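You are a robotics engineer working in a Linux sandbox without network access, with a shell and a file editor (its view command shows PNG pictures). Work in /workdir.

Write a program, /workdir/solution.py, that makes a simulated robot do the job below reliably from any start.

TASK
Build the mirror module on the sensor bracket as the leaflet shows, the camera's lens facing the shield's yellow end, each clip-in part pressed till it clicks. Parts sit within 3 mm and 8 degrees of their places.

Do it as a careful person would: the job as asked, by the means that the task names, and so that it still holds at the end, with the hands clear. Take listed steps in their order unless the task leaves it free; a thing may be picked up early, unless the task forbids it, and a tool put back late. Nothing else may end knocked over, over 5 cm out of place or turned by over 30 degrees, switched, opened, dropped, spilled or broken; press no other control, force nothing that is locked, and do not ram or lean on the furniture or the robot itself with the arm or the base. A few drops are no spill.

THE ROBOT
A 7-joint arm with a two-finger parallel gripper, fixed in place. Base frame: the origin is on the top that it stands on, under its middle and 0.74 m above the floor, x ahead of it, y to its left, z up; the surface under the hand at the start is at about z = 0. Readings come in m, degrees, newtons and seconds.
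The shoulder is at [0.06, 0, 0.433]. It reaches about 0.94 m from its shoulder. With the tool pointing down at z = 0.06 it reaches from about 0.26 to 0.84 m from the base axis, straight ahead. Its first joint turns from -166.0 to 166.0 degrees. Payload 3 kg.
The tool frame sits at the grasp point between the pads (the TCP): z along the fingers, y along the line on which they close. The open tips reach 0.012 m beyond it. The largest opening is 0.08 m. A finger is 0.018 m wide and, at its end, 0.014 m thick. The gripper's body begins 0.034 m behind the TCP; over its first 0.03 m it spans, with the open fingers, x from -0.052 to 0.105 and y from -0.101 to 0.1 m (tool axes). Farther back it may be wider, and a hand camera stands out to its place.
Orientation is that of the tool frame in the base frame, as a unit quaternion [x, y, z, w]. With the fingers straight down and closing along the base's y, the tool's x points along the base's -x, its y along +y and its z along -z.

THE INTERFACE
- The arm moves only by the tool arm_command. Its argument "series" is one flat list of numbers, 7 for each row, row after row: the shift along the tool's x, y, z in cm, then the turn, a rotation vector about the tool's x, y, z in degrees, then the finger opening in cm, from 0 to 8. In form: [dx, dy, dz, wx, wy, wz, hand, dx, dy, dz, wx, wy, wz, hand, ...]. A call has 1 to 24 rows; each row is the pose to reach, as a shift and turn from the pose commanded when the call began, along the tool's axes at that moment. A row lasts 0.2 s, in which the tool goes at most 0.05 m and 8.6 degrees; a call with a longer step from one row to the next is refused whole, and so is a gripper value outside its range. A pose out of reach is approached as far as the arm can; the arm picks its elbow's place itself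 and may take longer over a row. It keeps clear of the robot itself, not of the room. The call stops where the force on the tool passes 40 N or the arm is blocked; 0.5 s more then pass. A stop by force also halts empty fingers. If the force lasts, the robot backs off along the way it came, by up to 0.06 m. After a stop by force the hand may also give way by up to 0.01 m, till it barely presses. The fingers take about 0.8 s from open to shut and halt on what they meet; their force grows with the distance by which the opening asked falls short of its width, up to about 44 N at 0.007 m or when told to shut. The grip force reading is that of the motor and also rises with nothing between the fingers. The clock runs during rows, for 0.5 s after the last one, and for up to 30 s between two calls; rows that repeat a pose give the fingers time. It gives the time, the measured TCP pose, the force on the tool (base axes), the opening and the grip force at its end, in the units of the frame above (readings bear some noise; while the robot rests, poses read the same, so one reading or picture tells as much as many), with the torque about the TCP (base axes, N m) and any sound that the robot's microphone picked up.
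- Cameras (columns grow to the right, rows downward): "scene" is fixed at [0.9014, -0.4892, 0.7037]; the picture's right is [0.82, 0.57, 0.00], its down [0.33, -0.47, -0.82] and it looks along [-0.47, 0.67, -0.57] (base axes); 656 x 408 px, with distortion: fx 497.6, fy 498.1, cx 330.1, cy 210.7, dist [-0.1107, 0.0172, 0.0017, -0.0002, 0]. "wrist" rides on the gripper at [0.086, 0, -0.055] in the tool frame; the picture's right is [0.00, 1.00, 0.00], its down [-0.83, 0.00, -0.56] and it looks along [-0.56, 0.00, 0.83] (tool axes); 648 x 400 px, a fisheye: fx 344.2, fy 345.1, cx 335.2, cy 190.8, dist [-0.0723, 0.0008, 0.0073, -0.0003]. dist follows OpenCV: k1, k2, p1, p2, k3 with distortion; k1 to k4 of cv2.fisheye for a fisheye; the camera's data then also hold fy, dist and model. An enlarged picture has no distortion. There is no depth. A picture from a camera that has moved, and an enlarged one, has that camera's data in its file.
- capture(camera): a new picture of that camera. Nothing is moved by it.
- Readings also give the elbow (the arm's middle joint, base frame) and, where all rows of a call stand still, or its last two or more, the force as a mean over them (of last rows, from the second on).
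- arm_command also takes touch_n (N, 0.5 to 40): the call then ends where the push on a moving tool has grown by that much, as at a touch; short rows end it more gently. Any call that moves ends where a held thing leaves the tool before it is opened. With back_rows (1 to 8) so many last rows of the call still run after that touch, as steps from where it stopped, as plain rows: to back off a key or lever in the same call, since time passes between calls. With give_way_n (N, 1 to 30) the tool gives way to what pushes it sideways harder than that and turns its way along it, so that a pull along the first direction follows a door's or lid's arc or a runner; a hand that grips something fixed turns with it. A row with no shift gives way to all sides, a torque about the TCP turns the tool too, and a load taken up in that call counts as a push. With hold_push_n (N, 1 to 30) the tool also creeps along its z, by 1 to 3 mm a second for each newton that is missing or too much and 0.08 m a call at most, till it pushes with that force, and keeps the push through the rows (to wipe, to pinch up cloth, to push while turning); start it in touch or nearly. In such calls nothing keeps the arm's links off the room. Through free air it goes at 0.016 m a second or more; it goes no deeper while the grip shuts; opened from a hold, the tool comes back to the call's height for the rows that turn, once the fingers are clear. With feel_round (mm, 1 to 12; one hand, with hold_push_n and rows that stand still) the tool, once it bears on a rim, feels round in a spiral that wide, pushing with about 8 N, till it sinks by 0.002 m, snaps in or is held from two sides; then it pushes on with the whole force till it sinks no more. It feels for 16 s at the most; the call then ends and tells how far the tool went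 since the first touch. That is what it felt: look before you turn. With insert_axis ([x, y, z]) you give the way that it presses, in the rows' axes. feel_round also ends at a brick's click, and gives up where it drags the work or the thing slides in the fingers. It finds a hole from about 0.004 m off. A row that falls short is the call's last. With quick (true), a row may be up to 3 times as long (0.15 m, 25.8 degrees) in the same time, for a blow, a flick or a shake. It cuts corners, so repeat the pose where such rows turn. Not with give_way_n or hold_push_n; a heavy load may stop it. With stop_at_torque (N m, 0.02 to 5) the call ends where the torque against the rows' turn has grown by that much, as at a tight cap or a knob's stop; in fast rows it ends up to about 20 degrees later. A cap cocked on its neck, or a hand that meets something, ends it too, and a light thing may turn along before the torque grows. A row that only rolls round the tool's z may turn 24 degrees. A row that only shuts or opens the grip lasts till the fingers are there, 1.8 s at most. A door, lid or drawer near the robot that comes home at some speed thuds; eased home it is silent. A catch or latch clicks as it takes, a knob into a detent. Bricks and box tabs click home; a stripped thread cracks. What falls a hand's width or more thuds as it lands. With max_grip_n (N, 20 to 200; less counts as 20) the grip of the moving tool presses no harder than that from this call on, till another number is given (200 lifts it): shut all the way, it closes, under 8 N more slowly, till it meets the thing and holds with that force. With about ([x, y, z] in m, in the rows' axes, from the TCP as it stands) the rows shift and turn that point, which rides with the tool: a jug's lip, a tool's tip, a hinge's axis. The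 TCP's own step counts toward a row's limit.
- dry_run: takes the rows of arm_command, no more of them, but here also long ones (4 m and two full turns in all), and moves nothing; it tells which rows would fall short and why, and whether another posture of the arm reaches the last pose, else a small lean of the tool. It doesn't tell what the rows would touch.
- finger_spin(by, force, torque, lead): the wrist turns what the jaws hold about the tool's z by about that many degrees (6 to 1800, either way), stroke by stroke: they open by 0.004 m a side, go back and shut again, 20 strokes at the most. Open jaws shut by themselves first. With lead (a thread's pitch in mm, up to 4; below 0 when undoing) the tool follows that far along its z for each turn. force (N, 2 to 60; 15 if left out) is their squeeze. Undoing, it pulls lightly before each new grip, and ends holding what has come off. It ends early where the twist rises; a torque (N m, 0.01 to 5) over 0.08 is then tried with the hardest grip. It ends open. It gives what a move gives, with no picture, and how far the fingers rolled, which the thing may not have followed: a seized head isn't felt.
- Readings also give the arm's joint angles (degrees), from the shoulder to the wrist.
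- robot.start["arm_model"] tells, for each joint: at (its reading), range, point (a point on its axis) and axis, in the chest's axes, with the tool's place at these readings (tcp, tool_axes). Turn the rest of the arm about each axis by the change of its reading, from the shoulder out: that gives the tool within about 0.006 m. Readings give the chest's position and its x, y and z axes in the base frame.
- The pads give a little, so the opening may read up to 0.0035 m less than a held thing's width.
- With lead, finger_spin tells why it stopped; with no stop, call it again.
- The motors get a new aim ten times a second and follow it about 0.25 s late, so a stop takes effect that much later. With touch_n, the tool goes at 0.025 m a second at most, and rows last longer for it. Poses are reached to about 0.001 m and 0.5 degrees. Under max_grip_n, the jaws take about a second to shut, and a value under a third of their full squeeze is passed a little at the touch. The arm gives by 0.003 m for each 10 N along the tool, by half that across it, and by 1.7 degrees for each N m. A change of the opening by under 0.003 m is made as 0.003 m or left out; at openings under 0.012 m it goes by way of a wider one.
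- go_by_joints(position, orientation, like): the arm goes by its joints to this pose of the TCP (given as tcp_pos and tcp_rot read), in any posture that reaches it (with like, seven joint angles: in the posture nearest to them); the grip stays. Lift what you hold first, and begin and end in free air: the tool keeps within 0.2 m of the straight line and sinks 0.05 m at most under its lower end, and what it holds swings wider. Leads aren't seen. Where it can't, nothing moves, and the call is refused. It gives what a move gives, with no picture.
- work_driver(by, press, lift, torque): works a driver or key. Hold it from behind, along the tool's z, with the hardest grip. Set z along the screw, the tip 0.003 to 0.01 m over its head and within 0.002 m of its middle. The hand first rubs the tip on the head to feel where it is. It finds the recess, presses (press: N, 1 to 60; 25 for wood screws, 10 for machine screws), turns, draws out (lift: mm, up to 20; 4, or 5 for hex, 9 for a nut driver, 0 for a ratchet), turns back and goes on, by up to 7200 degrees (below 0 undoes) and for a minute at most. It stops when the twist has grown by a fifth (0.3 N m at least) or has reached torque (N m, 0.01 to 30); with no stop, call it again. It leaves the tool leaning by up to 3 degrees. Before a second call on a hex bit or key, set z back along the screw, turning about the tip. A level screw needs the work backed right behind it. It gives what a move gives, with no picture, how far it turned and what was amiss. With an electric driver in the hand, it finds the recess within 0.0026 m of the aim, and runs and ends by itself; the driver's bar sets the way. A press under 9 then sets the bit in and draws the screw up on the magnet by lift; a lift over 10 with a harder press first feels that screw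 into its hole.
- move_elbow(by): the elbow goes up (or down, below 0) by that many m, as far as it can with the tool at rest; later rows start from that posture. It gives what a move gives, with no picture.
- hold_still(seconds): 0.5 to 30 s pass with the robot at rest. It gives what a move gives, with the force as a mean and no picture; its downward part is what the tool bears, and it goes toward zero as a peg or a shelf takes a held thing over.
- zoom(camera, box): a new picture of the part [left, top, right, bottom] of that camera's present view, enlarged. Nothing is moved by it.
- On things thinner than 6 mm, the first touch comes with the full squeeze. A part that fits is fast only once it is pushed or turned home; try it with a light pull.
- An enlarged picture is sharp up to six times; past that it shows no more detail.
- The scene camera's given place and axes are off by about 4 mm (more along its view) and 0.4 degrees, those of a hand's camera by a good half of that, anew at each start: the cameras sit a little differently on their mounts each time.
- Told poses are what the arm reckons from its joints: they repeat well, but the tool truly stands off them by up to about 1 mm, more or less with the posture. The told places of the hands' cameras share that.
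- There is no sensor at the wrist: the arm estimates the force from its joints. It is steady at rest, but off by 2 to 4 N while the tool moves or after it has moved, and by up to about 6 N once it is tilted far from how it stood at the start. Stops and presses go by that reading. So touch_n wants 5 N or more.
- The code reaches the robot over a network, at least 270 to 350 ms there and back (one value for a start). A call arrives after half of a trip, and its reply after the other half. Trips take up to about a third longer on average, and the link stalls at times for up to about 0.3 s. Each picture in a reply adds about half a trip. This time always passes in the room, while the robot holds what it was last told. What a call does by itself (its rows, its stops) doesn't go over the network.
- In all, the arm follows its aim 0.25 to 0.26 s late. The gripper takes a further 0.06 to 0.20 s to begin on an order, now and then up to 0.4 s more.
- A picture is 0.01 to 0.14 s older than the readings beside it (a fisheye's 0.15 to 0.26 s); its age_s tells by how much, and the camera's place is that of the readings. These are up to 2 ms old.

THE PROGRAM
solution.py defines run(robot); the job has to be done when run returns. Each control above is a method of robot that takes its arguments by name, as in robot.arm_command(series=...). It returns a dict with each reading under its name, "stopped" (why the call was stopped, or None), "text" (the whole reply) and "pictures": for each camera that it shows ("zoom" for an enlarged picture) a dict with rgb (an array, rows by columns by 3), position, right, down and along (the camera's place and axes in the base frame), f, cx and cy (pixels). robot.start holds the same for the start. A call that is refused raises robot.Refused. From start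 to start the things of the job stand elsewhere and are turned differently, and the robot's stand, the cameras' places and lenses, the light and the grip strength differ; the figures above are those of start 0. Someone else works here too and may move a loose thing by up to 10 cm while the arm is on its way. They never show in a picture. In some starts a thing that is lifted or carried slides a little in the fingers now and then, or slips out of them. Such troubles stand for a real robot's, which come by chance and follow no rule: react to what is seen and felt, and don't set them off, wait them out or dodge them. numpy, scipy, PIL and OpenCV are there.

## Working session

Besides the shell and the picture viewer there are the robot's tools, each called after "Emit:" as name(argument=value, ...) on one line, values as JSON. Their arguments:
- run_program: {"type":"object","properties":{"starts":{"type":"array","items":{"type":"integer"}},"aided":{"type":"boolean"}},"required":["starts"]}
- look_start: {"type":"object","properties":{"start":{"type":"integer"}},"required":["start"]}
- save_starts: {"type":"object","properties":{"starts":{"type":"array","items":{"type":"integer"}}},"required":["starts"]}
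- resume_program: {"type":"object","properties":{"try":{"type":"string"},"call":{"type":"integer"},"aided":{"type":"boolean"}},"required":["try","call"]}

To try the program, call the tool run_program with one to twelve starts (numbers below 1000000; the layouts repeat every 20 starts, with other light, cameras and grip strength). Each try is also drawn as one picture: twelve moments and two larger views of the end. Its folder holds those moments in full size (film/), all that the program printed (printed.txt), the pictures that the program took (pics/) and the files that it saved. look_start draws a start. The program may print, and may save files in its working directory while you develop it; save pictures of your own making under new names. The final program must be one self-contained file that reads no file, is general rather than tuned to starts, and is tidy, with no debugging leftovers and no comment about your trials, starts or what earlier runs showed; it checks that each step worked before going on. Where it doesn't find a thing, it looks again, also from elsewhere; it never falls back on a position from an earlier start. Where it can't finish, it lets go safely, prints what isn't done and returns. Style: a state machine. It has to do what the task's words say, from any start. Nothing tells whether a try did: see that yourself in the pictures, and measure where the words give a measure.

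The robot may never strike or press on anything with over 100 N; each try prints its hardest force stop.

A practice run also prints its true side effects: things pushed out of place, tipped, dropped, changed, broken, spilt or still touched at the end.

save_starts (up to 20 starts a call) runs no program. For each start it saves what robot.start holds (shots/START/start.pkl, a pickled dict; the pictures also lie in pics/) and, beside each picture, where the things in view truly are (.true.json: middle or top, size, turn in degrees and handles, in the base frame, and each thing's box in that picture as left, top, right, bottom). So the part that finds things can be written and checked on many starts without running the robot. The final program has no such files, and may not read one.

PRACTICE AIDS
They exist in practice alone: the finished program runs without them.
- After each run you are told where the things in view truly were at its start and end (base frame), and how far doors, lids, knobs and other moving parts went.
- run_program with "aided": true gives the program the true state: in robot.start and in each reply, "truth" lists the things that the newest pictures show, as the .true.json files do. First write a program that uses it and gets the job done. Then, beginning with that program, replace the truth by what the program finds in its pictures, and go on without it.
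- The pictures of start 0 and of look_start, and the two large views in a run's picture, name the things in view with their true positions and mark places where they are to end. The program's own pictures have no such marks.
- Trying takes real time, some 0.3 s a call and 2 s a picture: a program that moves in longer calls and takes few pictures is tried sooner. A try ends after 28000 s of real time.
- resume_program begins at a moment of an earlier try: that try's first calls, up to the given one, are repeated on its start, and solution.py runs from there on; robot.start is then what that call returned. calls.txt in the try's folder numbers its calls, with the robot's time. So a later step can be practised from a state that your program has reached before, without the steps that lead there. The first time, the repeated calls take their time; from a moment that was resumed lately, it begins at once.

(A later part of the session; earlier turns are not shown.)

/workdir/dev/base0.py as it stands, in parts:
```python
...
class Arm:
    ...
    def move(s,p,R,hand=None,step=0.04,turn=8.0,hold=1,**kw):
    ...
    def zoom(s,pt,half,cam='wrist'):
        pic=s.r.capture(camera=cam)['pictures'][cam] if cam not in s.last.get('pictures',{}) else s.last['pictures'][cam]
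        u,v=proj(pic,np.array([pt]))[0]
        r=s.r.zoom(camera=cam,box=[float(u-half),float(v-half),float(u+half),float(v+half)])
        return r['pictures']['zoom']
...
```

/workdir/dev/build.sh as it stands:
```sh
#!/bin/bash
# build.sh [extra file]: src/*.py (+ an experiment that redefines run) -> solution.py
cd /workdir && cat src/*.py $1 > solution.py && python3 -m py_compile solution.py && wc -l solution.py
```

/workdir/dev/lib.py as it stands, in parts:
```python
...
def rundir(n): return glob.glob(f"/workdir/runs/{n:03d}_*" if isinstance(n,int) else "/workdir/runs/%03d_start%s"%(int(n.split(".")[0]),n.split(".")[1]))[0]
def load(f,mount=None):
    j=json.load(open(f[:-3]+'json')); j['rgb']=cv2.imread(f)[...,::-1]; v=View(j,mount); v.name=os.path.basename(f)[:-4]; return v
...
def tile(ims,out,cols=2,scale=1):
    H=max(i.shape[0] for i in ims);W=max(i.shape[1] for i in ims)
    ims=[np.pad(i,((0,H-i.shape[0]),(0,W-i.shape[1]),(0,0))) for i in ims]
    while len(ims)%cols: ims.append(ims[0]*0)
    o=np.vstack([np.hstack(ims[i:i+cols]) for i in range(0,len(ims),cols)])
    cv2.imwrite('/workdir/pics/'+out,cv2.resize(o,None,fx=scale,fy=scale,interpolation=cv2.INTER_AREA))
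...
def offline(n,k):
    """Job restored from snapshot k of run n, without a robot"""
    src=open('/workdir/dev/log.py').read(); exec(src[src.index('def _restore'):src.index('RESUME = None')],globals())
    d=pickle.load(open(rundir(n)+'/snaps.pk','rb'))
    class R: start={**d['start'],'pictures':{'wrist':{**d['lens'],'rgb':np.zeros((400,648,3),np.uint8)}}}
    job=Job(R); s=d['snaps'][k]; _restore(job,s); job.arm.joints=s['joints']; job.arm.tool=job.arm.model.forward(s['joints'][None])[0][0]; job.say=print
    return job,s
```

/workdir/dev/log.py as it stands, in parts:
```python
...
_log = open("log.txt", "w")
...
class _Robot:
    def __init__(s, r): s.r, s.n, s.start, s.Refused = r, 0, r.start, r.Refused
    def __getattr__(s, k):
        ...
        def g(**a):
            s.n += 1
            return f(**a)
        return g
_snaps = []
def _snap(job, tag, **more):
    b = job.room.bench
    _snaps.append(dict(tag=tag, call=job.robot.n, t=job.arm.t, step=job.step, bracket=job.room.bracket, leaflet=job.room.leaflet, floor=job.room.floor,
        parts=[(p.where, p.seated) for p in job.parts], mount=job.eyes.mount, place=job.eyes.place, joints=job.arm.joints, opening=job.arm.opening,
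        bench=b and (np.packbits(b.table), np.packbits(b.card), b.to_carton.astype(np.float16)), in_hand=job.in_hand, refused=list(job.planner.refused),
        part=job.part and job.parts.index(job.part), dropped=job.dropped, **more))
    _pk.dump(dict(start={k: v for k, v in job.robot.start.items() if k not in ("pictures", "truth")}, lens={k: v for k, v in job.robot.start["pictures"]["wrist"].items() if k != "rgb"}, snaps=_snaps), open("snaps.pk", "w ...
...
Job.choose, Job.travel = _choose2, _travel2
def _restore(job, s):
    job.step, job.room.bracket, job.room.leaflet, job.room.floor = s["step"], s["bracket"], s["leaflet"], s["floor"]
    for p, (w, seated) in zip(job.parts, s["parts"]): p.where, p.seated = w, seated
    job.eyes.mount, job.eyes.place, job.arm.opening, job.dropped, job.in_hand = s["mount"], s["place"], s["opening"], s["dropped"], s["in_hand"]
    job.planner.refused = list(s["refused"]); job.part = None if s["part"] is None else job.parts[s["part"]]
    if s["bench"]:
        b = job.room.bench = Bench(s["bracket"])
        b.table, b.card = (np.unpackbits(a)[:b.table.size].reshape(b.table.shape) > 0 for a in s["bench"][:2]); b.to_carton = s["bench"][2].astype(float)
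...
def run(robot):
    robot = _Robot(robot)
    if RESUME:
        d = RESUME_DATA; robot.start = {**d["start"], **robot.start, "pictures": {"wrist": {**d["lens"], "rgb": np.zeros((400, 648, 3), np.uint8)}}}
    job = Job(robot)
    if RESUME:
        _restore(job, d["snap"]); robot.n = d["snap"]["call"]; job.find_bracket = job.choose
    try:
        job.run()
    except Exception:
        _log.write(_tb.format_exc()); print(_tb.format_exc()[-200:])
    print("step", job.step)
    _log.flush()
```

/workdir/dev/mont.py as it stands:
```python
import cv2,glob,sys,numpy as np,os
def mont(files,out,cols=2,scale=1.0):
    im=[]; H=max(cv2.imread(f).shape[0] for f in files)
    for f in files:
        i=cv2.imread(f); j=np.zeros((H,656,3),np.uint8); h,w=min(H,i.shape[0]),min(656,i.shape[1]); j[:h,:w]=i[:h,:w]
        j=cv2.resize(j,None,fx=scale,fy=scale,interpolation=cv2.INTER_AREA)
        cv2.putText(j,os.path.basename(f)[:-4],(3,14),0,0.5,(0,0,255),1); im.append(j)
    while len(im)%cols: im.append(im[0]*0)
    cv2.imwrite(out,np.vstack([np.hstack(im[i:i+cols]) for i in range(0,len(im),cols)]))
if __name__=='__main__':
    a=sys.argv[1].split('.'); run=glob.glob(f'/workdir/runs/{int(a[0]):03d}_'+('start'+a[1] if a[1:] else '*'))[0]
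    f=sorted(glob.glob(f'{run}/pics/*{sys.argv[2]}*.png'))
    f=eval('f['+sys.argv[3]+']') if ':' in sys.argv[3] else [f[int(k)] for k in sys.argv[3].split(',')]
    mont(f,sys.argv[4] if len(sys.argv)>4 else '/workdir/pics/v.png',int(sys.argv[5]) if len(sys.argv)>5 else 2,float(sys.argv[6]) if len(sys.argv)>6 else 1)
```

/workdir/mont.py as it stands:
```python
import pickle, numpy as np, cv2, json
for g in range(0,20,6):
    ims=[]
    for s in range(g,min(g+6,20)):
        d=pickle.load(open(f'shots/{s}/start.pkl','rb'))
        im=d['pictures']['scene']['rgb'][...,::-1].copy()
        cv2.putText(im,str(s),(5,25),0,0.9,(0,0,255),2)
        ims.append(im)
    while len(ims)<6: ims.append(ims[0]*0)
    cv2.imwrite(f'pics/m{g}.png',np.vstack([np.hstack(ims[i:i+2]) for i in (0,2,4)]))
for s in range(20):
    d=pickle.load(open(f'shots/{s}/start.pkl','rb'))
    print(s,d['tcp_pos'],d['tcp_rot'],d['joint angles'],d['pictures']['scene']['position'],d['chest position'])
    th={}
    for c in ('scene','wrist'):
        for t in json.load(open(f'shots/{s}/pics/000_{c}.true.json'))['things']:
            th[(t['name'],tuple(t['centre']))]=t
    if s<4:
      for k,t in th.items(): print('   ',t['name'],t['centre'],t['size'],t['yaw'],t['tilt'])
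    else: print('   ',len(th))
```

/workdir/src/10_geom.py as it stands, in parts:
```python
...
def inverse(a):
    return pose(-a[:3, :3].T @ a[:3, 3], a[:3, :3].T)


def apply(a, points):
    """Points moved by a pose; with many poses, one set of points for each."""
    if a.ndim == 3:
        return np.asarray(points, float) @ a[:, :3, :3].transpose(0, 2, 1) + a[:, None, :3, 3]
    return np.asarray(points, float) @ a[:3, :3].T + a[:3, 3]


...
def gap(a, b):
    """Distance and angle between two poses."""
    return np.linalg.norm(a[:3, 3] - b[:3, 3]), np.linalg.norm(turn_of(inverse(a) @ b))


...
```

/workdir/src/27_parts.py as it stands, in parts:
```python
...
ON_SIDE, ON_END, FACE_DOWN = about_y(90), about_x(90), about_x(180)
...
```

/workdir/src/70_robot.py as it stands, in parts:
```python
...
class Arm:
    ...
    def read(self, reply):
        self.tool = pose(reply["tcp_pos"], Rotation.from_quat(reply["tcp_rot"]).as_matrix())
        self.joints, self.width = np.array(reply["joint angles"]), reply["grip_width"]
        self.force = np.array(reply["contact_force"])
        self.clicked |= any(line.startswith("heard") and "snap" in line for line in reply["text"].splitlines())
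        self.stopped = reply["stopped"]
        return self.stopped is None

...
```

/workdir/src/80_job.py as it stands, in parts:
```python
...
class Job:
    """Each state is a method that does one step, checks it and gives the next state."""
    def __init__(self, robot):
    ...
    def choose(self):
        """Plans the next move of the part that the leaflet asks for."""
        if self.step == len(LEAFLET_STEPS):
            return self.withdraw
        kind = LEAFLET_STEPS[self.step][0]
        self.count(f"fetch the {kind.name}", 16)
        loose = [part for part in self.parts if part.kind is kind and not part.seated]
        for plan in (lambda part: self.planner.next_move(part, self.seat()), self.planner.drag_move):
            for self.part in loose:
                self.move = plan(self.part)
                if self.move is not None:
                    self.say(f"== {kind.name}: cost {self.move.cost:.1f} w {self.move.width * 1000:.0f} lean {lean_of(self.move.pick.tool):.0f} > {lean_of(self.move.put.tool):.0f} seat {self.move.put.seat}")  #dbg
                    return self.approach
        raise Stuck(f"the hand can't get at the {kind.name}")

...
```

Emit:
run_program(starts=[1,2,3,4], aided=true)

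```text
start 1: the program ran to its end; ended at 385 s after 202 calls; force stops 2, the hardest at 40 N; side effects: none; picture: runs/015_start1/film.png
truly, at the start (base frame, m): sensor lens middle [0.6, -0.231, 0.006], turned -44.0 degrees; glare shield middle [0.467, -0.325, 0.011], turned -113.0 degrees; lane camera middle [0.284, -0.095, 0.011], turned 2.0 degrees; light sensor middle [0.655, -0.406, 0.008], turned 114.0 degrees; humidity sensor middle [0.524, -0.407, 0.009], turned 56.0 degrees; sensor cover middle [0.329, 0.034, 0.018], turned -43.0 degrees; sensor cover middle [0.211, 0.177, 0.018], turned -124.0 degrees; mirror stem middle [0.669, -0.202, 0.012], turned -114.0 degrees; mirror head middle [0.627, -0.515, 0.013], turned 133.0 degrees; leaflet middle [0.732, 0.016, 0.133], turned -36.0 degrees
truly, at the end (base frame, m): sensor lens middle [0.6, -0.231, 0.006], turned -44.0 degrees; glare shield middle [0.585, -0.313, 0.006], turned -120.0 degrees; lane camera middle [0.477, -0.085, 0.033], turned -45.0 degrees; light sensor middle [0.655, -0.406, 0.008], turned 114.0 degrees; humidity sensor middle [0.524, -0.407, 0.009], turned 56.0 degrees; sensor cover middle [0.329, 0.034, 0.018], turned -43.0 degrees; sensor cover middle [0.211, 0.177, 0.018], turned -124.0 degrees; mirror stem middle [0.669, -0.202, 0.012], turned -114.0 degrees; mirror head middle [0.627, -0.515, 0.013], turned 133.0 degrees; leaflet middle [0.732, 0.016, 0.133], turned -36.0 degrees; cotton glove carton middle [0.955, -0.488, 0.038], turned -40.0 degrees
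e}", 16)
    ~~~~~~~~~~^^^^^^^^^^^^^^^^^^^^^^^^^^^^^^
  File "solution.py", line 1510, in count
    raise Stuck(f"too many tries to {what}")
<run_path>.Stuck: too many tries to fetch the glare shield

step 1

start 2: the program ran to its end; ended at 533 s after 267 calls; force stops 0; side effects: none; picture: runs/015_start2/film.png
truly, at the start (base frame, m): sensor lens middle [0.643, -0.516, 0.006], turned 90.0 degrees; glare shield middle [0.309, -0.169, 0.011], turned 13.0 degrees; lane camera middle [0.339, 0.099, 0.011], turned 9.0 degrees; light sensor middle [0.659, -0.139, 0.008], turned -48.0 degrees; humidity sensor middle [0.782, -0.104, 0.009], turned 46.0 degrees; sensor cover middle [0.225, 0.014, 0.018], turned -56.0 degrees; sensor cover middle [0.226, 0.267, 0.018], turned -66.0 degrees; mirror stem middle [0.582, -0.204, 0.012], turned -83.0 degrees; mirror head middle [0.598, -0.399, 0.013], turned 53.0 degrees; leaflet middle [0.638, 0.172, 0.133], turned -63.0 degrees
truly, at the end (base frame, m): sensor cover middle [0.483, -0.059, 0.04], turned -45.0 degrees; sensor cover middle [0.422, 0.002, 0.04], turned 135.0 degrees; mirror stem middle [0.384, -0.097, 0.053], turned -45.0 degrees; mirror head middle [0.384, -0.097, 0.087], turned -45.0 degrees; leaflet middle [0.638, 0.172, 0.133], turned -63.0 degrees
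step 9

start 3: the program ran to its end; ended at 498 s after 254 calls; force stops 0; side effects: none; picture: runs/015_start3/film.png
truly, at the start (base frame, m): sensor lens middle [0.598, 0.223, 0.006], turned -17.0 degrees; glare shield middle [0.276, 0.294, 0.011], turned -80.0 degrees; lane camera middle [0.274, 0.172, 0.011], turned -18.0 degrees; light sensor middle [0.375, 0.092, 0.008], turned -28.0 degrees; humidity sensor middle [0.871, 0.112, 0.009], turned -113.0 degrees; sensor cover middle [0.187, 0.254, 0.018], turned 7.0 degrees; sensor cover middle [0.127, 0.416, 0.018], turned 168.0 degrees; mirror stem middle [0.557, 0.052, 0.012], turned -68.0 degrees; mirror head middle [0.723, 0.356, 0.013], turned -172.0 degrees
truly, at the end (base frame, m): sensor cover middle [0.483, 0.3, 0.04], turned 0.0 degrees; sensor cover middle [0.397, 0.3, 0.04], turned 0.0 degrees; mirror head middle [0.441, 0.203, 0.088], turned 1.0 degrees; leaflet middle [0.461, 0.564, 0.133], turned 7.0 degrees
step 9

start 4: the program ran to its end; ended at 543 s after 281 calls; force stops 0; side effects: none; picture: runs/015_start4/film.png
truly, at the start (base frame, m): sensor lens middle [0.669, -0.187, 0.006], turned 129.0 degrees; glare shield middle [0.332, 0.079, 0.011], turned 151.0 degrees; lane camera middle [0.325, -0.276, 0.011], turned 178.0 degrees; light sensor middle [0.521, -0.384, 0.008], turned 164.0 degrees; humidity sensor middle [0.647, -0.479, 0.009], turned -49.0 degrees; sensor cover middle [0.255, -0.047, 0.018], turned -130.0 degrees; sensor cover middle [0.222, 0.11, 0.018], turned -67.0 degrees; mirror stem middle [0.608, -0.569, 0.012], turned -50.0 degrees; mirror head middle [0.785, -0.299, 0.013], turned 121.0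 degrees
truly, at the end (base frame, m): sensor cover middle [0.554, -0.129, 0.04], turned -45.0 degrees; sensor cover middle [0.493, -0.069, 0.04], turned -45.0 degrees; mirror stem middle [0.455, -0.168, 0.053], turned -45.0 degrees; mirror head middle [0.455, -0.168, 0.087], turned -45.0 degrees; leaflet middle [0.673, 0.127, 0.133], turned -47.0 degrees
step 9
```

```bash
cd /workdir; sed -n '/== glare/,$p' runs/015_start1/log.txt | cut -c1-150 | head -40; for s in 2 3 4; do echo "--- $s"; grep -h "LOST\|NO ROUTE\|failed\|refused\|\[.*\] [a-z]*:" runs/015_start$s/log.txt | cut -c1-160; done; tail -12 runs/015_start3/log.txt
```

```text
 107 == glare shield: cost 0.7 w 36 lean 0 > 0 seat True
 112   look [0.84, 0.15, 0.38, 0.13] 0.84
 112     0.90 moved [ 1.22 -0.48  0.79] 0.2
 119   grasp off [0.26 0.57 0.09] width 35.4
      [123] stopped: the held thing left the tool; the commanded pose is now the measured one
 123    NO ROUTE snap 2
 123   LOST at [ 0.51 -0.21  0.1 ] the held thing left the tool; the commanded pose is now the measured one
 125 survey: 4488 open, worth 0.40, missing ['glare shield']
 127    glare shield=0.85
 127 survey: 1711 open, worth 0.05, missing []
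 127 -- snap 3 call 66
 127 == glare shield: cost 0.0 w 0 lean 0 > 0 seat False
 135   look [0.51, 0.32, 0.34, 0.45] 0.51
 135     0.52 moved [-0.6  -1.04 -0.36] 0.2
 142   drag touch [ 0.03  0.39 -3.46] [-0.9  0.8  1.6]
 145   drag end [  0.34  -0.44 -10.42] [-0.3  2.5  2.9]
 148   look [0.04, 0.08, 0.03, 0.03] 0.78
 148     0.67 moved [-1.2  34.57 -0.64] 0.7
 148 -- snap 4 call 76
 148 == glare shield: cost 0.0 w 0 lean 0 > 0 seat False
 152   look [0.52, 0.32, 0.34, 0.45] 0.52
 152     0.87 moved [ 0.65  0.11 -1.32] 0.6
 159   drag touch [-0.21  0.27 -1.86] [0.2 1.7 1.1]
 162   drag end [  0.3   -0.25 -11.88] [-0.4  1.8  3.1]
 165   look [0.11, 0.04, 0.04, 0.04] 0.78
 165     0.65 moved [-9.41 35.23  0.26] 1.0
 165 -- snap 5 call 85
 165 == glare shield: cost 0.0 w 0 lean 0 > 0 seat False
 169   look [0.51, 0.32, 0.34, 0.45] 0.51
 169     0.83 moved [ 0.36  0.46 -1.19] 0.8
 177   drag touch [-0.46  0.73 -2.25] [0.7 1.8 1.4]
 179   drag end [ -0.63   0.76 -11.74] [0.4 2.5 1.8]
 182   look [0.11, 0.04, 0.04, 0.03] 0.78
 182     0.61 moved [-9.66 35.71  0.02] 1.1
 182 -- snap 6 call 94
 182 == glare shield: cost 0.0 w 0 lean 0 > 0 seat False
 186   look [0.52, 0.31, 0.35, 0.45] 0.52
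 186     0.88 moved [ 0.67  0.57 -1.43] 0.8
 194   drag touch [-0.15  0.16 -1.93] [1.  1.8 2.5]
 196   drag end [  0.39   0.21 -10.06] [1.2 3.1 1.3]
--- 2
--- 3
--- 4
 140   grasp failed None (np.float64(0.0010915684626638562), np.float64(0.2597637789605621))
      [308] stopped: the held thing left the tool; the commanded pose is now the measured one
 308    NO ROUTE snap 7
 308   LOST at [0.39 0.07 0.1 ] the held thing left the tool; the commanded pose is now the measured one
 453 == mirror head: cost 0.3 w 56 lean 0 > 0 seat True
 460   look [0.84, 0.04, 0.84, 0.04] 0.84
 460     0.84 moved [ 0.94 -0.05  0.55] 0.1
 468   grasp off [-0.01 -0.44 -0.15] width 56.1
 479   in hand 0.60 [ 0.21 -1.03  1.14] [ 0.02 -0.21  0.24]
 479   seat 0.91 [-0.2   0.54  0.29] [-0.02  0.04  0.03]
 484   over [-0.77 -0.07  9.48] [ 0.27 -0.4   0.15]
 485   touch [-0.07 -0.07  7.58] [ 0.4  0.5 -3.3]
 488   press 12 [-0.07  0.03  5.98] [0.4 1.3 1.4] False stopped in row 7: the force on the tool changed by as much as was asked; the commanded pose now lies on the row's line, as far along as the tool got
 492   press 20 [ 1.03 -0.07 -1.12] [1.3 0.7 1.5] True stopped in row 16: the force on the tool changed by as much as was asked; the commanded pose now lies on the row's line, as far along as the tool got
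 495   check 0.48 [-0.69 -0.13  0.75] [ 0.43 -1.01  0.08]
 495 -- snap 12 call 253
```

```bash
cd /workdir; ls runs/015_start1/pics | grep png | sed -n 22,32p | tr '\n' ' '; grep -n "^6[0-6] " runs/015_start1/calls.txt; sed -n '/ LOST/,+8p' runs/015_start4/log.txt | cut -c1-150; grep -B6 -A3 "grasp failed" runs/015_start4/log.txt | cut -c1-150; python3 dev/mont.py 15.1 "" 23:29 pics/v.png 3 0.6; python3 - <<'E'
import json,glob
f=sorted(glob.glob('/workdir/shots/0/pics/*.true.json')+glob.glob('/workdir/shots/0/*.true.json'))[0]; print(json.dumps(json.load(open(f)))[:600])
E
```

```text
039_zoom.png 043_wrist.png 049_zoom.png 059_zoom.png 071_zoom.png 074_zoom.png 084_wrist.png 085_zoom.png 089_zoom.png 098_zoom.png 100_zoom.png 60:60 119.4 s arm_command
61:61 121.2 s arm_command
62:62 122.8 s go_by_joints
63:63 124.7 s arm_command
64:64 127.2 s go_by_joints
65:65 127.5 s capture
66:66 128.2 s zoom
 308   LOST at [0.39 0.07 0.1 ] the held thing left the tool; the commanded pose is now the measured one
 310 survey: 4804 open, worth 0.93, missing ['sensor cover']
 312    sensor cover=0.99
 312 survey: 2277 open, worth 0.07, missing []
 312 -- snap 8 call 168
 312 == sensor cover: cost 0.3 w 56 lean 6 > 6 seat True
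 319   look [0.89, 0.1, 0.89, 0.1] 0.89
 319     0.89 moved [-0.38  0.2   0.32] 0.0
 327   grasp off [ 0.3   0.49 -0.37] width 55.4
 124   check 0.82 [-0.14 -0.08  0.28] [0.07 0.28 0.06]
 124 -- snap 1 call 65
 124 == glare shield: cost 2.1 w 36 lean 6 > 6 seat True
 132   look [0.74, 0.13, 0.43, 0.14] 0.74
 132     0.90 moved [0.78 1.08 1.09] 0.2
 139   grasp off [ 0.38 -0.99  0.13] width 0.0
 140   grasp failed None (np.float64(0.0010915684626638562), np.float64(0.2597637789605621))
 142 survey: 4848 open, worth 0.94, missing ['glare shield', 'sensor cover', 'sensor cover']
 148    glare shield=0.94 sensor cover=0.90
 148    sensor cover=0.90
{"time_s": 0.0, "things": [{"name": "sensor lens", "centre": [0.592, -0.004, 0.006], "size": [0.032, 0.032, 0.012], "yaw": 158.0, "tilt": 0, "foot_top_z": [0.0, 0.012], "box": [334, 344, 352, 362]}, {"name": "glare shield", "centre": [0.208, 0.146, 0.011], "size": [0.036, 0.032, 0.022], "yaw": -179.0, "tilt": 0, "foot_top_z": [0.0, 0.022], "box": [231, 225, 253, 241]}, {"name": "lane camera", "centre": [0.329, 0.084, 0.011], "size": [0.036, 0.05, 0.022], "yaw": 33.0, "tilt": 0, "foot_top_z": [0.0, 0.022], "box": [252, 255, 272, 278]}, {"name": "light sensor", "centre": [0.623, 0.239, 0.008], "
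```

View /workdir/pics/v.png

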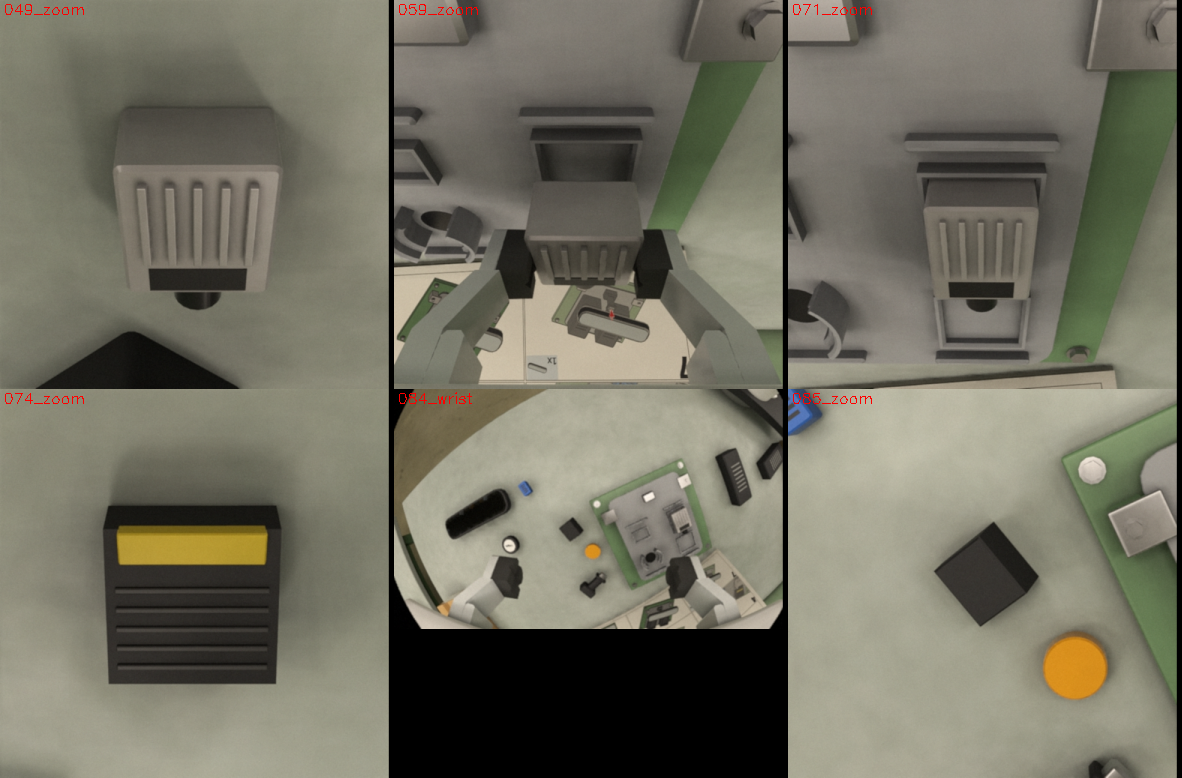

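```bash
cd /workdir
python3 - <<'E'
p='/workdir/dev/log.py'; s=open(p).read()
s=s.replace('''            s.n += 1
            return f(**a)
''','''            s.n += 1
            r = f(**a)
            for t in (r.get("truth") or []) if s.watch and r.get("pictures") else ():
                if t["name"] == s.watch: _log.write(f"      TRUE {t['name']} {t['centre']} yaw {t['yaw']} tilt {t['tilt']} z {t['foot_top_z']}\\n"); s.seen += 1
            if s.seen > 1: s.watch, s.seen = None, 0
            return r
''').replace("def __init__(s, r): s.r,","def __init__(s, r): s.watch, s.seen = None, 0; s.r,")
s=s.replace("def _restore","""_lost = Job.lost
def _lost2(self):
    self.robot.watch = self.part.kind.name; _snap(self, "lost")
    self.say(f"  in B frame {apply(inverse(self.room.bracket), self.arm.tool[:3, 3])} from {gap(self.arm.tool, self.move.pick.tool)[0] if self.move.pick else -1:.3f} to {gap(self.arm.tool, self.move.put.tool)[0]:.3f} call {self.robot.n}")
    return _lost(self)
Job.lost = _lost2
def _restore""")
s=s.replace('''print(_tb.format_exc()[-200:])''','''print(_tb.format_exc().splitlines()[-1])''')
open(p,'w').write(s)
E
sed -i 's/self.count(f"fetch the {kind.name}", 16)/self.count(f"fetch the {kind.name}", 9)/' src/80_job.py
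cat > dev/sum.sh <<'E'
#!/bin/bash
# sum.sh RUN: the notable lines of each log
for d in /workdir/runs/$(printf %03d $1)_*; do echo "--- ${d##*_} $(tail -1 $d/printed.txt)"; grep -h "LOST\|B frame\|TRUE\|failed\|refused\|Stuck\|Error\|40 N\|out of reach\|heard\|w 0 lean" $d/log.txt | cut -c1-${2:-130} | head -${3:-12}; done
E
chmod +x dev/sum.sh; dev/build.sh dev/log.py
```

```text
1946 solution.py
```

Emit:
run_program(starts=[5,6,7,8,9,10,11,12], aided=true)

```text
start 5: the program ran to its end; ended at 156 s after 74 calls; force stops 0; side effects: mm shield is still touched; picture: runs/016_start5/film.png
truly, at the start (base frame, m): sensor lens middle [0.789, 0.088, 0.006], turned 39.0 degrees; glare shield middle [0.302, 0.036, 0.011], turned 133.0 degrees; lane camera middle [0.39, 0.081, 0.011], turned 170.0 degrees; light sensor middle [0.707, 0.08, 0.008], turned 72.0 degrees; humidity sensor middle [0.501, 0.122, 0.009], turned 40.0 degrees; sensor cover middle [0.232, 0.221, 0.018], turned 13.0 degrees; sensor cover middle [0.053, 0.412, 0.018], turned 131.0 degrees; mirror stem middle [0.6, 0.401, 0.012], turned 59.0 degrees; mirror head middle [0.662, 0.266, 0.013], turned -178.0 degrees; leaflet middle [0.49, 0.597, 0.133], turned 3.0 degrees
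truly, at the end (base frame, m): sensor lens middle [0.789, 0.088, 0.006], turned 39.0 degrees; glare shield middle [0.397, 0.331, 0.102], turned 0.0 degrees; lane camera middle [0.397, 0.277, 0.033], turned 0.0 degrees; light sensor middle [0.707, 0.08, 0.008], turned 72.0 degrees; humidity sensor middle [0.501, 0.122, 0.009], turned 40.0 degrees; sensor cover middle [0.232, 0.221, 0.018], turned 13.0 degrees; sensor cover middle [0.053, 0.412, 0.018], turned 131.0 degrees; mirror stem middle [0.6, 0.401, 0.012], turned 59.0 degrees; mirror head middle [0.662, 0.266, 0.013], turned -178.0 degrees; leaflet middle [0.49, 0.597, 0.133], turned 3.0 degrees
<run_path>.Stuck: there is no place for the glare shield
step 1

start 6: the program ran to its end; ended at 569 s after 277 calls; force stops 0; side effects: none; picture: runs/016_start6/film.png
truly, at the start (base frame, m): sensor lens middle [0.849, 0.134, 0.006], turned 36.0 degrees; glare shield middle [0.427, 0.084, 0.011], turned 53.0 degrees; lane camera middle [0.302, 0.022, 0.011], turned -68.0 degrees; light sensor middle [0.637, 0.009, 0.008], turned -26.0 degrees; humidity sensor middle [0.489, 0.079, 0.009], turned -106.0 degrees; sensor cover middle [0.163, 0.242, 0.018], turned 2.0 degrees; sensor cover middle [0.157, 0.444, 0.018], turned 30.0 degrees; mirror stem middle [0.635, 0.23, 0.012], turned 135.0 degrees; mirror head middle [0.83, 0.29, 0.013], turned -46.0 degrees; leaflet middle [0.492, 0.541, 0.133], turned 5.0 degrees
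truly, at the end (base frame, m): sensor cover middle [0.483, 0.3, 0.04], turned 0.0 degrees; sensor cover middle [0.397, 0.3, 0.04], turned 0.0 degrees; mirror head middle [0.441, 0.203, 0.088], turned 180.0 degrees; leaflet middle [0.492, 0.541, 0.133], turned 5.0 degrees
step 9

start 7: the program ran to its end; ended at 164 s after 89 calls; force stops 0; side effects: none; picture: runs/016_start7/film.png
truly, at the start (base frame, m): sensor lens middle [0.709, 0.075, 0.006], turned 124.0 degrees; glare shield middle [0.229, 0.304, 0.011], turned 71.0 degrees; lane camera middle [0.425, 0.094, 0.011], turned 145.0 degrees; light sensor middle [0.572, 0.233, 0.008], turned 56.0 degrees; humidity sensor middle [0.463, 0.003, 0.009], turned -1.0 degrees; sensor cover middle [0.273, 0.052, 0.018], turned 10.0 degrees; sensor cover middle [0.066, 0.322, 0.018], turned 31.0 degrees; mirror stem middle [0.642, 0.146, 0.012], turned 81.0 degrees; mirror head middle [0.722, 0.263, 0.013], turned 25.0 degrees; leaflet middle [0.503, 0.563, 0.133], turned -11.0 degrees
truly, at the end (base frame, m): sensor lens middle [0.709, 0.075, 0.006], turned 124.0 degrees; glare shield middle [0.229, 0.304, 0.011], turned 71.0 degrees; lane camera middle [0.42, 0.22, 0.039], turned -54.0 degrees; light sensor middle [0.572, 0.233, 0.008], turned 56.0 degrees; humidity sensor middle [0.463, 0.003, 0.009], turned -1.0 degrees; sensor cover middle [0.273, 0.052, 0.018], turned 10.0 degrees; sensor cover middle [0.066, 0.322, 0.018], turned 31.0 degrees; mirror stem middle [0.642, 0.146, 0.012], turned 81.0 degrees; mirror head middle [0.722, 0.263, 0.013], turned 25.0 degrees; leaflet middle [0.503, 0.563, 0.133], turned -11.0 degrees
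<run_path>.Stuck: the hand can't get at the lane camera
step 0

start 8: the program ran to its end; ended at 544 s after 280 calls; force stops 0; side effects: none; picture: runs/016_start8/film.png
truly, at the start (base frame, m): sensor lens middle [0.638, 0.242, 0.006], turned -117.0 degrees; glare shield middle [0.302, 0.094, 0.011], turned 6.0 degrees; lane camera middle [0.471, 0.121, 0.011], turned 126.0 degrees; light sensor middle [0.593, 0.399, 0.008], turned -37.0 degrees; humidity sensor middle [0.633, 0.179, 0.009], turned -6.0 degrees; sensor cover middle [0.207, 0.195, 0.018], turned 0.0 degrees; sensor cover middle [0.215, 0.379, 0.018], turned -119.0 degrees; mirror stem middle [0.746, 0.143, 0.012], turned -86.0 degrees; mirror head middle [0.763, 0.298, 0.013], turned -88.0 degrees
truly, at the end (base frame, m): sensor cover middle [0.483, 0.3, 0.04], turned 0.0 degrees; sensor cover middle [0.397, 0.3, 0.04], turned 180.0 degrees; mirror stem middle [0.44, 0.203, 0.053], turned 0.0 degrees; mirror head middle [0.441, 0.203, 0.088], turned 0.0 degrees; leaflet middle [0.433, 0.589, 0.133], turned -11.0 degrees
step 9

start 9: the program ran to its end; ended at 325 s after 174 calls; force stops 4, the hardest at 40 N; side effects: none; picture: runs/016_start9/film.png
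truly, at the start (base frame, m): sensor lens middle [0.618, 0.268, 0.006], turned 50.0 degrees; glare shield middle [0.26, 0.305, 0.011], turned 84.0 degrees; lane camera middle [0.283, 0.211, 0.011], turned 25.0 degrees; light sensor middle [0.82, 0.262, 0.008], turned -7.0 degrees; humidity sensor middle [0.648, 0.133, 0.009], turned 89.0 degrees; sensor cover middle [0.167, 0.214, 0.018], turned -4.0 degrees; sensor cover middle [0.055, 0.361, 0.018], turned 79.0 degrees; mirror stem middle [0.776, 0.167, 0.012], turned 152.0 degrees; mirror head middle [0.783, 0.346, 0.013], turned -180.0 degrees
truly, at the end (base frame, m): sensor lens middle [0.618, 0.268, 0.006], turned 50.0 degrees; light sensor middle [0.82, 0.262, 0.008], turned -7.0 degrees; humidity sensor middle [0.645, 0.18, 0.009], turned 68.0 degrees; sensor cover middle [0.167, 0.214, 0.018], turned -4.0 degrees; sensor cover middle [0.055, 0.361, 0.018], turned 79.0 degrees; mirror stem middle [0.776, 0.167, 0.012], turned 152.0 degrees; mirror head middle [0.783, 0.346, 0.013], turned -180.0 degrees; leaflet middle [0.462, 0.509, 0.133], turned -6.0 degrees; cotton glove carton middle [1.02, 0.33, 0.038], turned 5.0 degrees
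<run_path>.Stuck: too many tries to fetch the humidity sensor
step 2

start 10: the program ran to its end; ended at 603 s after 304 calls; force stops 0; side effects: none; picture: runs/016_start10/film.png
truly, at the start (base frame, m): sensor lens middle [0.287, 0.308, 0.006], turned -138.0 degrees; glare shield middle [0.266, 0.198, 0.011], turned 15.0 degrees; lane camera middle [0.381, 0.059, 0.011], turned 123.0 degrees; light sensor middle [0.526, 0.065, 0.008], turned -86.0 degrees; humidity sensor middle [0.634, 0.378, 0.009], turned -49.0 degrees; sensor cover middle [0.244, 0.076, 0.018], turned 33.0 degrees; sensor cover middle [0.028, 0.32, 0.018], turned 14.0 degrees; mirror stem middle [0.876, 0.171, 0.012], turned 175.0 degrees; mirror head middle [0.706, 0.171, 0.013], turned -53.0 degrees; leaflet middle [0.552, 0.584, 0.133], turned 12.0 degrees
truly, at the end (base frame, m): sensor cover middle [0.397, 0.3, 0.04], turned 0.0 degrees; sensor cover middle [0.483, 0.3, 0.04], turned 0.0 degrees; mirror head middle [0.44, 0.203, 0.087], turned 0.0 degrees; leaflet middle [0.552, 0.584, 0.133], turned 12.0 degrees
step 9

start 11: the program ran to its end; ended at 500 s after 285 calls; force stops 0; side effects: none; picture: runs/016_start11/film.png
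truly, at the start (base frame, m): sensor lens middle [0.605, 0.143, 0.006], turned 42.0 degrees; glare shield middle [0.297, 0.07, 0.011], turned 16.0 degrees; lane camera middle [0.367, 0.105, 0.011], turned 104.0 degrees; light sensor middle [0.442, 0.074, 0.008], turned 116.0 degrees; humidity sensor middle [0.691, -0.005, 0.009], turned -77.0 degrees; sensor cover middle [0.244, 0.26, 0.018], turned 149.0 degrees; sensor cover middle [0.066, 0.28, 0.018], turned -67.0 degrees; mirror stem middle [0.597, 0.245, 0.012], turned 18.0 degrees; mirror head middle [0.813, 0.357, 0.013], turned 72.0 degrees
truly, at the end (base frame, m): sensor lens middle [0.483, 0.323, 0.028], turned 117.0 degrees; glare shield middle [0.397, 0.33, 0.033], turned 0.0 degrees; lane camera middle [0.397, 0.277, 0.033], turned 0.0 degrees; light sensor middle [0.492, 0.225, 0.034], turned -158.0 degrees; humidity sensor middle [0.483, 0.267, 0.031], turned 0.0 degrees; sensor cover middle [0.244, 0.26, 0.018], turned 149.0 degrees; sensor cover middle [0.066, 0.28, 0.018], turned -67.0 degrees; mirror stem middle [0.597, 0.245, 0.012], turned 18.0 degrees; mirror head middle [0.813, 0.357, 0.013], turned 72.0 degrees; lens tissue carton middle [-0.14, 0.33, 0.033], turned -4.0 degrees; primer swab carton middle [-0.14, 0.58, 0.055], turned 2.0 degrees
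<run_path>.Stuck: too many tries to find the light sensor
step 4

start 12: the program ran to its end; ended at 569 s after 287 calls; force stops 0; side effects: none; picture: runs/016_start12/film.png
truly, at the start (base frame, m): sensor lens middle [0.102, -0.518, 0.006], turned 125.0 degrees; glare shield middle [0.294, -0.271, 0.011], turned 69.0 degrees; lane camera middle [0.189, -0.304, 0.011], turned -114.0 degrees; light sensor middle [0.037, -0.528, 0.008], turned -98.0 degrees; humidity sensor middle [0.086, -0.631, 0.009], turned -166.0 degrees; sensor cover middle [0.187, -0.181, 0.018], turned 28.0 degrees; sensor cover middle [0.066, -0.318, 0.018], turned -22.0 degrees; mirror stem middle [0.216, -0.718, 0.012], turned -116.0 degrees; mirror head middle [0.363, -0.606, 0.013], turned 3.0 degrees; leaflet middle [0.513, -0.335, 0.133], turned -86.0 degrees
truly, at the end (base frame, m): sensor cover middle [0.3, -0.397, 0.04], turned 90.0 degrees; sensor cover middle [0.3, -0.483, 0.04], turned 90.0 degrees; mirror stem middle [0.203, -0.44, 0.053], turned 90.0 degrees; mirror head middle [0.203, -0.441, 0.088], turned -90.0 degrees; leaflet middle [0.513, -0.335, 0.133], turned -86.0 degrees
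step 9
```

```bash
cd /workdir; dev/sum.sh 16 120 7; tail -22 runs/016_start5/log.txt | grep -v "^ *File\|~~\|^    [a-z]" | cut -c1-140
```

```text
--- start10 step 9
 397 == sensor cover: cost 0.2 w 0 lean 8 > 8 seat False
--- start11 step 4
 312   in B frame [ 0.05 -0.03  0.1 ] from 0.202 to 0.093 call 162
 312   LOST at [0.49 0.25 0.1 ] the held thing left the tool; the commanded pose is now the measured one
      TRUE light sensor [0.492, 0.225, 0.034] yaw -158.0 tilt 12 z [0.02, 0.047]
      TRUE light sensor [0.492, 0.225, 0.034] yaw -158.0 tilt 12 z [0.02, 0.047]
    raise Stuck(f"too many tries to {what}")
<run_path>.Stuck: too many tries to find the light sensor
--- start12 step 9
      [559] heard: pop
--- start5 step 1
    raise Stuck(f"there is no place for the {self.part.kind.name}")
<run_path>.Stuck: there is no place for the glare shield
--- start6 step 9
 489 == mirror head: cost 0.7 w 0 lean 24 > 24 seat False
 497 == mirror head: cost 0.6 w 0 lean 24 > 24 seat False
      [559] heard: pop
--- start7 step 0
  91   in B frame [-0.04 -0.03  0.11] from 0.174 to 0.066 call 47
  91   LOST at [0.4  0.25 0.11] the held thing left the tool; the commanded pose is now the measured one
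      TRUE lane camera [0.42, 0.22, 0.039] yaw -54.0 tilt 23 z [0.022, 0.056]
      TRUE lane camera [0.42, 0.22, 0.039] yaw -54.0 tilt 23 z [0.022, 0.056]
    raise Stuck(f"the hand can't get at the {kind.name}")
<run_path>.Stuck: the hand can't get at the lane camera
--- start8 step 9
--- start9 step 2
 184   in B frame [ 0.08 -0.03  0.11] from 0.190 to 0.079 call 96
 184   LOST at [0.52 0.25 0.11] the held thing left the tool; the commanded pose is now the measured one
      TRUE humidity sensor [0.663, 0.204, 0.009] yaw 70.0 tilt 180 z [0.0, 0.017]
      TRUE humidity sensor [0.663, 0.204, 0.009] yaw 70.0 tilt 180 z [0.0, 0.017]
 189 == humidity sensor: cost 0.0 w 0 lean 0 > 0 seat False
 211 == humidity sensor: cost 0.0 w 0 lean 0 > 0 seat False
      [224] stopped in row 3: the force on the tool passed its limit at 40 N (the readings are from after the stop); the
 120   press 20 [0.46 0.07 1.54] [ 0.8 -1.   1.6] False stopped in row 11: the force on the tool changed by as much as was asked; the comman
 123   press 27 [ 0.06 -0.03  0.14] [ 0.3 -0.6  2.4] True stopped in row 12: the force on the tool changed by as much as was asked; the comm
 126   check 0.80 [-0.05 -0.12  0.31] [0.11 0.09 0.  ]
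 126 -- snap 1 call 59
 126 == glare shield: cost 2.4 w 36 lean 6 > 6 seat True
 134   look [0.67, 0.14, 0.29, 0.15] 0.67
 134     0.74 moved [-1.46  0.14  0.72] 0.1
 134 -- snap 2 call 63
 134 == glare shield: cost 2.5 w 36 lean 12 > 12 seat True
 137   look [0.75, 0.14, 0.33, 0.15] 0.75
 137     0.75 moved [-0.07  0.12 -0.08] 0.1
 144   grasp off [-0.19 -1.32 -0.29] width 35.3
 154   in hand 0.59 [-6.51 -0.39 -3.15] [ 0.51 15.68 -0.1 ]
Traceback (most recent call last):
<run_path>.Stuck: there is no place for the glare shield
```

```bash
cd /workdir; for s in 6 12 8; do tail -11 runs/016_start$s/log.txt | cut -c1-90; done; grep -h "in hand" runs/01[3-6]*/log.txt | python3 -c "
import sys,re
for l in sys.stdin:
    v=[float(x) for x in re.findall(r'-?\d+\.\d*',l)]
    if max(map(abs,v[1:4]))>2 or max(map(abs,v[4:]))>1.6 or v[0]<.55: print(l.strip())"
```

```text
 534   grasp off [ 0.48 -0.24 -0.02] width 55.9
 546   in hand 0.60 [-1.36  0.48 -0.13] [-0.07 -0.24 -0.01]
 546   seat 0.88 [-0.54 -0.09  0.5 ] [ 0.05 -0.14  0.08]
 552   over [ 0.29  0.14 10.19] [-0.12  0.26 -0.42]
 554   touch [-0.11 -0.26  7.59] [ 1.1 -2.3  1. ]
 556   press 12 [-0.31 -0.16  5.19] [ 1.1  0.2 -1.6] False stopped in row 8: the force on 
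      [559] heard: pop
 559   press 20 [-0.01 -0.36  3.59] [ 2.4 -0.9 -1.8] False stopped in row 11: the force on
 563   press 27 [ 0.49 -0.06  0.09] [ 0.1 -0.9  2.8] True stopped in row 15: the force on 
 566   check 0.76 [-0.22  0.01  0.95] [ 0.44  3.17 -0.16]
 566 -- snap 14 call 276
 530   grasp off [ 0.25  0.12 -0.57] width 55.9
 547   in hand 0.68 [-1.39  0.3   0.2 ] [ 0.27 -0.07  0.16]
 547   seat 0.87 [-0.56 -0.12  0.39] [ 0.01 -0.04 -0.03]
 552   over [-0.24  0.21 10.17] [0.16 0.33 0.4 ]
 553   touch [-0.64 -0.19  7.37] [-1.2 -0.1  0.6]
 556   press 12 [-0.54 -0.49  5.17] [-1.1 -1.  -2.3] False stopped in row 8: the force on 
      [559] heard: pop
 559   press 20 [-0.44 -1.19  2.47] [-0.9 -0.6  2.3] False stopped in row 11: the force on
 563   press 27 [-0.34 -1.49 -0.03] [-0.7 -0.2  1.5] True stopped in row 14: the force on 
 566   check 0.66 [-0.1  -0.07  1.43] [0.23 4.13 0.19]
 566 -- snap 14 call 286
 507   look [0.7, 0.06, 0.7, 0.06] 0.70
 507     0.75 moved [0.1  0.75 0.65] 0.1
 515   grasp off [ 0.67 -0.23 -0.25] width 56.0
 524   in hand 0.61 [-1.37  0.64  0.1 ] [-0.3  -0.04  0.17]
 524   seat 0.91 [0.39 0.43 0.19] [ 0.02  0.06 -0.04]
 530   over [ 0.3  -0.59 10.43] [-0.32 -0.25  0.03]
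 532   touch [0.5  0.11 7.53] [ 0.4  0.9 -0.5]
 534   press 12 [0.5  0.21 7.13] [ 1.  -0.9  0.9] False stopped in row 6: the force on the
 538   press 20 [ 1.4  -0.19  0.13] [ 1.4 -1.3  1.1] True stopped in row 16: the force on 
 541   check 0.48 [-0.6   0.04  1.03] [-0.28 -1.12 -0.02]
 541 -- snap 11 call 279
103   in hand 0.76 [ 0.52 -0.49  3.66] [ 0.05  0.61 -0.12]
279   in hand 0.75 [-0.66  0.53  3.21] [-0.07 -0.09  0.05]
135   in hand 0.85 [ 1.65 -0.01 -2.17] [ 0.06 -0.03 -0.04]
374   in hand 0.89 [ 2.37 -0.58  0.31] [0.19 4.26 0.06]
130   in hand 0.86 [ 2.01  0.72 -1.13] [-0.03 -0.29 -0.26]
437   in hand 0.92 [0.86 0.9  0.52] [0.39 2.   0.54]
175   in hand 0.72 [ 0.87 -0.04  1.98] [-0.13 -3.39  0.05]
334   in hand 0.88 [-0.14  0.11  0.61] [-0.04  1.63  0.2 ]
419   in hand 0.33 [-2.    0.78  2.81] [0.53 1.64 0.03]
451   in hand 0.54 [-1.3   0.43 -2.12] [ 0.06 -0.44  0.14]
134   in hand 0.71 [ 0.27 -0.6   3.59] [-0.   -3.86 -0.18]
206   in hand 0.50 [2.45 0.05 0.63] [-0.02  4.97 -0.2 ]
217   in hand 0.79 [-1.84  0.5   2.18] [-0.05 -5.67  0.19]
484   in hand 0.52 [-1.34 -0.82  0.05] [ 0.31 -0.07 -0.34]
549   in hand 0.59 [ 0.65 -0.74  4.1 ] [ 0.12  0.13 -0.12]
140   in hand 0.83 [-1.3   0.15  2.1 ] [ -0.13 -15.    -0.04]
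150   in hand 0.79 [-0.26  0.09 -3.61] [ 0.05 15.71 -0.21]
208   in hand 0.54 [ 4.79  0.17 -1.55] [-0.15 -8.6   0.11]
219   in hand 0.93 [-5.45 -0.16  4.61] [ 0.23  9.12 -0.21]
282   in hand 0.88 [0.65 0.3  2.25] [ 0.15 -0.27  0.03]
206   in hand 0.53 [0.07 1.23 0.  ] [-0.13  0.83  0.26]
154   in hand 0.59 [-6.51 -0.39 -3.15] [ 0.51 15.68 -0.1 ]
107   in hand 0.73 [2.9  0.12 4.27] [-0.02  0.82 -0.21]
285   in hand 0.85 [11.42  0.04  0.48] [ 0.33  0.03 -0.18]
121   in hand 0.58 [-0.33 -0.29 -2.08] [ 0.12 -2.43 -0.21]
130   in hand 0.73 [-1.26  0.72  0.94] [0.13 2.25 0.14]
153   in hand 0.53 [ 0.93 -0.47 -0.86] [-0.02 -0.36 -0.22]
```

```bash
cd /workdir; grep -l "\-15\. \|\-8\.6 " runs/01[56]*/log.txt; for f in $(grep -l "\-15\. \|\-8\.6 " runs/01[56]*/log.txt); do grep -B5 -A4 "\-15\. \|\-8\.6 " $f | grep "==\|in hand\|grasp" ; done; for s in 015_start2 015_start4 016_start10; do tail -9 runs/$s/log.txt | grep "in hand\|touch\|press\|check" | cut -c1-75; done; grep -H "in hand 0.33\|11.42" runs/*/log.txt
```

```text
runs/016_start11/log.txt
 118 == glare shield: cost 4.1 w 36 lean 24 > 24 seat True
 133   grasp off [0.18 0.47 0.82] width 35.2
 140   in hand 0.83 [-1.3   0.15  2.1 ] [ -0.13 -15.    -0.04]
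 150   in hand 0.79 [-0.26  0.09 -3.61] [ 0.05 15.71 -0.21]
 158 == glare shield: cost 0.7 w 36 lean 0 > 0 seat True
 189 == humidity sensor: cost 0.9 w 18 lean 0 > 0 seat True
 201   grasp off [-0.11 -0.14 -0.38] width 17.2
 208   in hand 0.54 [ 4.79  0.17 -1.55] [-0.15 -8.6   0.11]
 219   in hand 0.93 [-5.45 -0.16  4.61] [ 0.23  9.12 -0.21]
 226 == humidity sensor: cost 0.9 w 18 lean 0 > 0 seat True
 511   in hand 0.60 [-0.36 -0.35  0.02] [ 0.19 -0.1   0.17]
 518   touch [-0.01 -0.24  7.78] [-0.8  0.3  1. ]
 520   press 12 [ 0.19 -0.34  6.08] [-1.4  0.3 -0.2] False stopped in row 7
 523   press 20 [-0.01 -0.44  4.48] [-0.7  0.5  1.4] False stopped in row 1
 527   press 27 [ 0.29 -0.34  0.38] [-0.9  0.8  0. ] True stopped in row 14
 530   check 0.74 [-0.   -0.12  0.38] [-0.09  0.42  0.12]
 524   in hand 0.60 [ 1.21  0.36 -0.94] [ 0.22 -0.18  0.05]
 531   touch [-0.05 -0.16  8.99] [ 0.6  0.8 -2.2]
 533   press 12 [-0.05 -0.56  7.09] [-0.4 -0.3  1.2] False stopped in row 9
 537   press 20 [-0.05 -0.36  0.49] [ 1.5 -3.8  2.3] True stopped in row 15
 540   check 0.72 [ 0.18 -0.17  0.5 ] [0.32 0.01 0.17]
 584   in hand 0.57 [-0.48  0.44 -0.26] [ 0.09 -0.16  0.  ]
 591   touch [0.11 0.05 8.89] [ 0.1 -2.1  0.3]
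 593   press 12 [ 0.01 -0.15  7.09] [0.4 0.  3.3] False stopped in row 9: t
 597   press 20 [ 0.11 -0.15  0.59] [1.3 0.5 2. ] True stopped in row 15: t
 600   check 0.69 [ 0.21 -0.02  0.56] [-0.2  -0.22  0.1 ]
runs/015_start4/log.txt: 419   in hand 0.33 [-2.    0.78  2.81] [0.53 1.64 0.03]
runs/016_start8/log.txt: 285   in hand 0.85 [11.42  0.04  0.48] [ 0.33  0.03 -0.18]grep: warning: stray \ before -
grep: warning: stray \ before -
grep: warning: stray \ before -
```

```bash
cd /workdir; cat >> dev/lib.py <<'E'
def pic_at(n,t,kind='zoom'):
    """file of the picture whose time is nearest t"""
    fs=sorted(glob.glob(rundir(n)+f'/pics/*{kind}.png')); ts=[json.load(open(f[:-3]+'json')).get('time_s',0) for f in fs]
    return fs[int(np.argmin(np.abs(np.array(ts)-t)))]
E
python3 - <<'E'
exec(open('/workdir/dev/lib.py').read())
f=sorted(glob.glob(rundir('16.11')+'/pics/*zoom.json'))[20]; print({k:v for k,v in json.load(open(f)).items()}.keys())
fs=[pic_at('16.11',140),pic_at('16.11',150),pic_at('16.11',208),pic_at('16.11',219),pic_at('16.5',154),pic_at('15.4',419),pic_at('16.8',285),pic_at('16.12',566)]
print([f[-12:] for f in fs]); tile([cv2.imread(f) for f in fs],'v.png',4,0.55)
E
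```

```text
dict_keys(['position', 'right', 'down', 'along', 'f', 'cx', 'cy', 'age_s'])
['007_zoom.png', '007_zoom.png', '007_zoom.png', '007_zoom.png', '007_zoom.png', '009_zoom.png', '008_zoom.png', '007_zoom.png']
```

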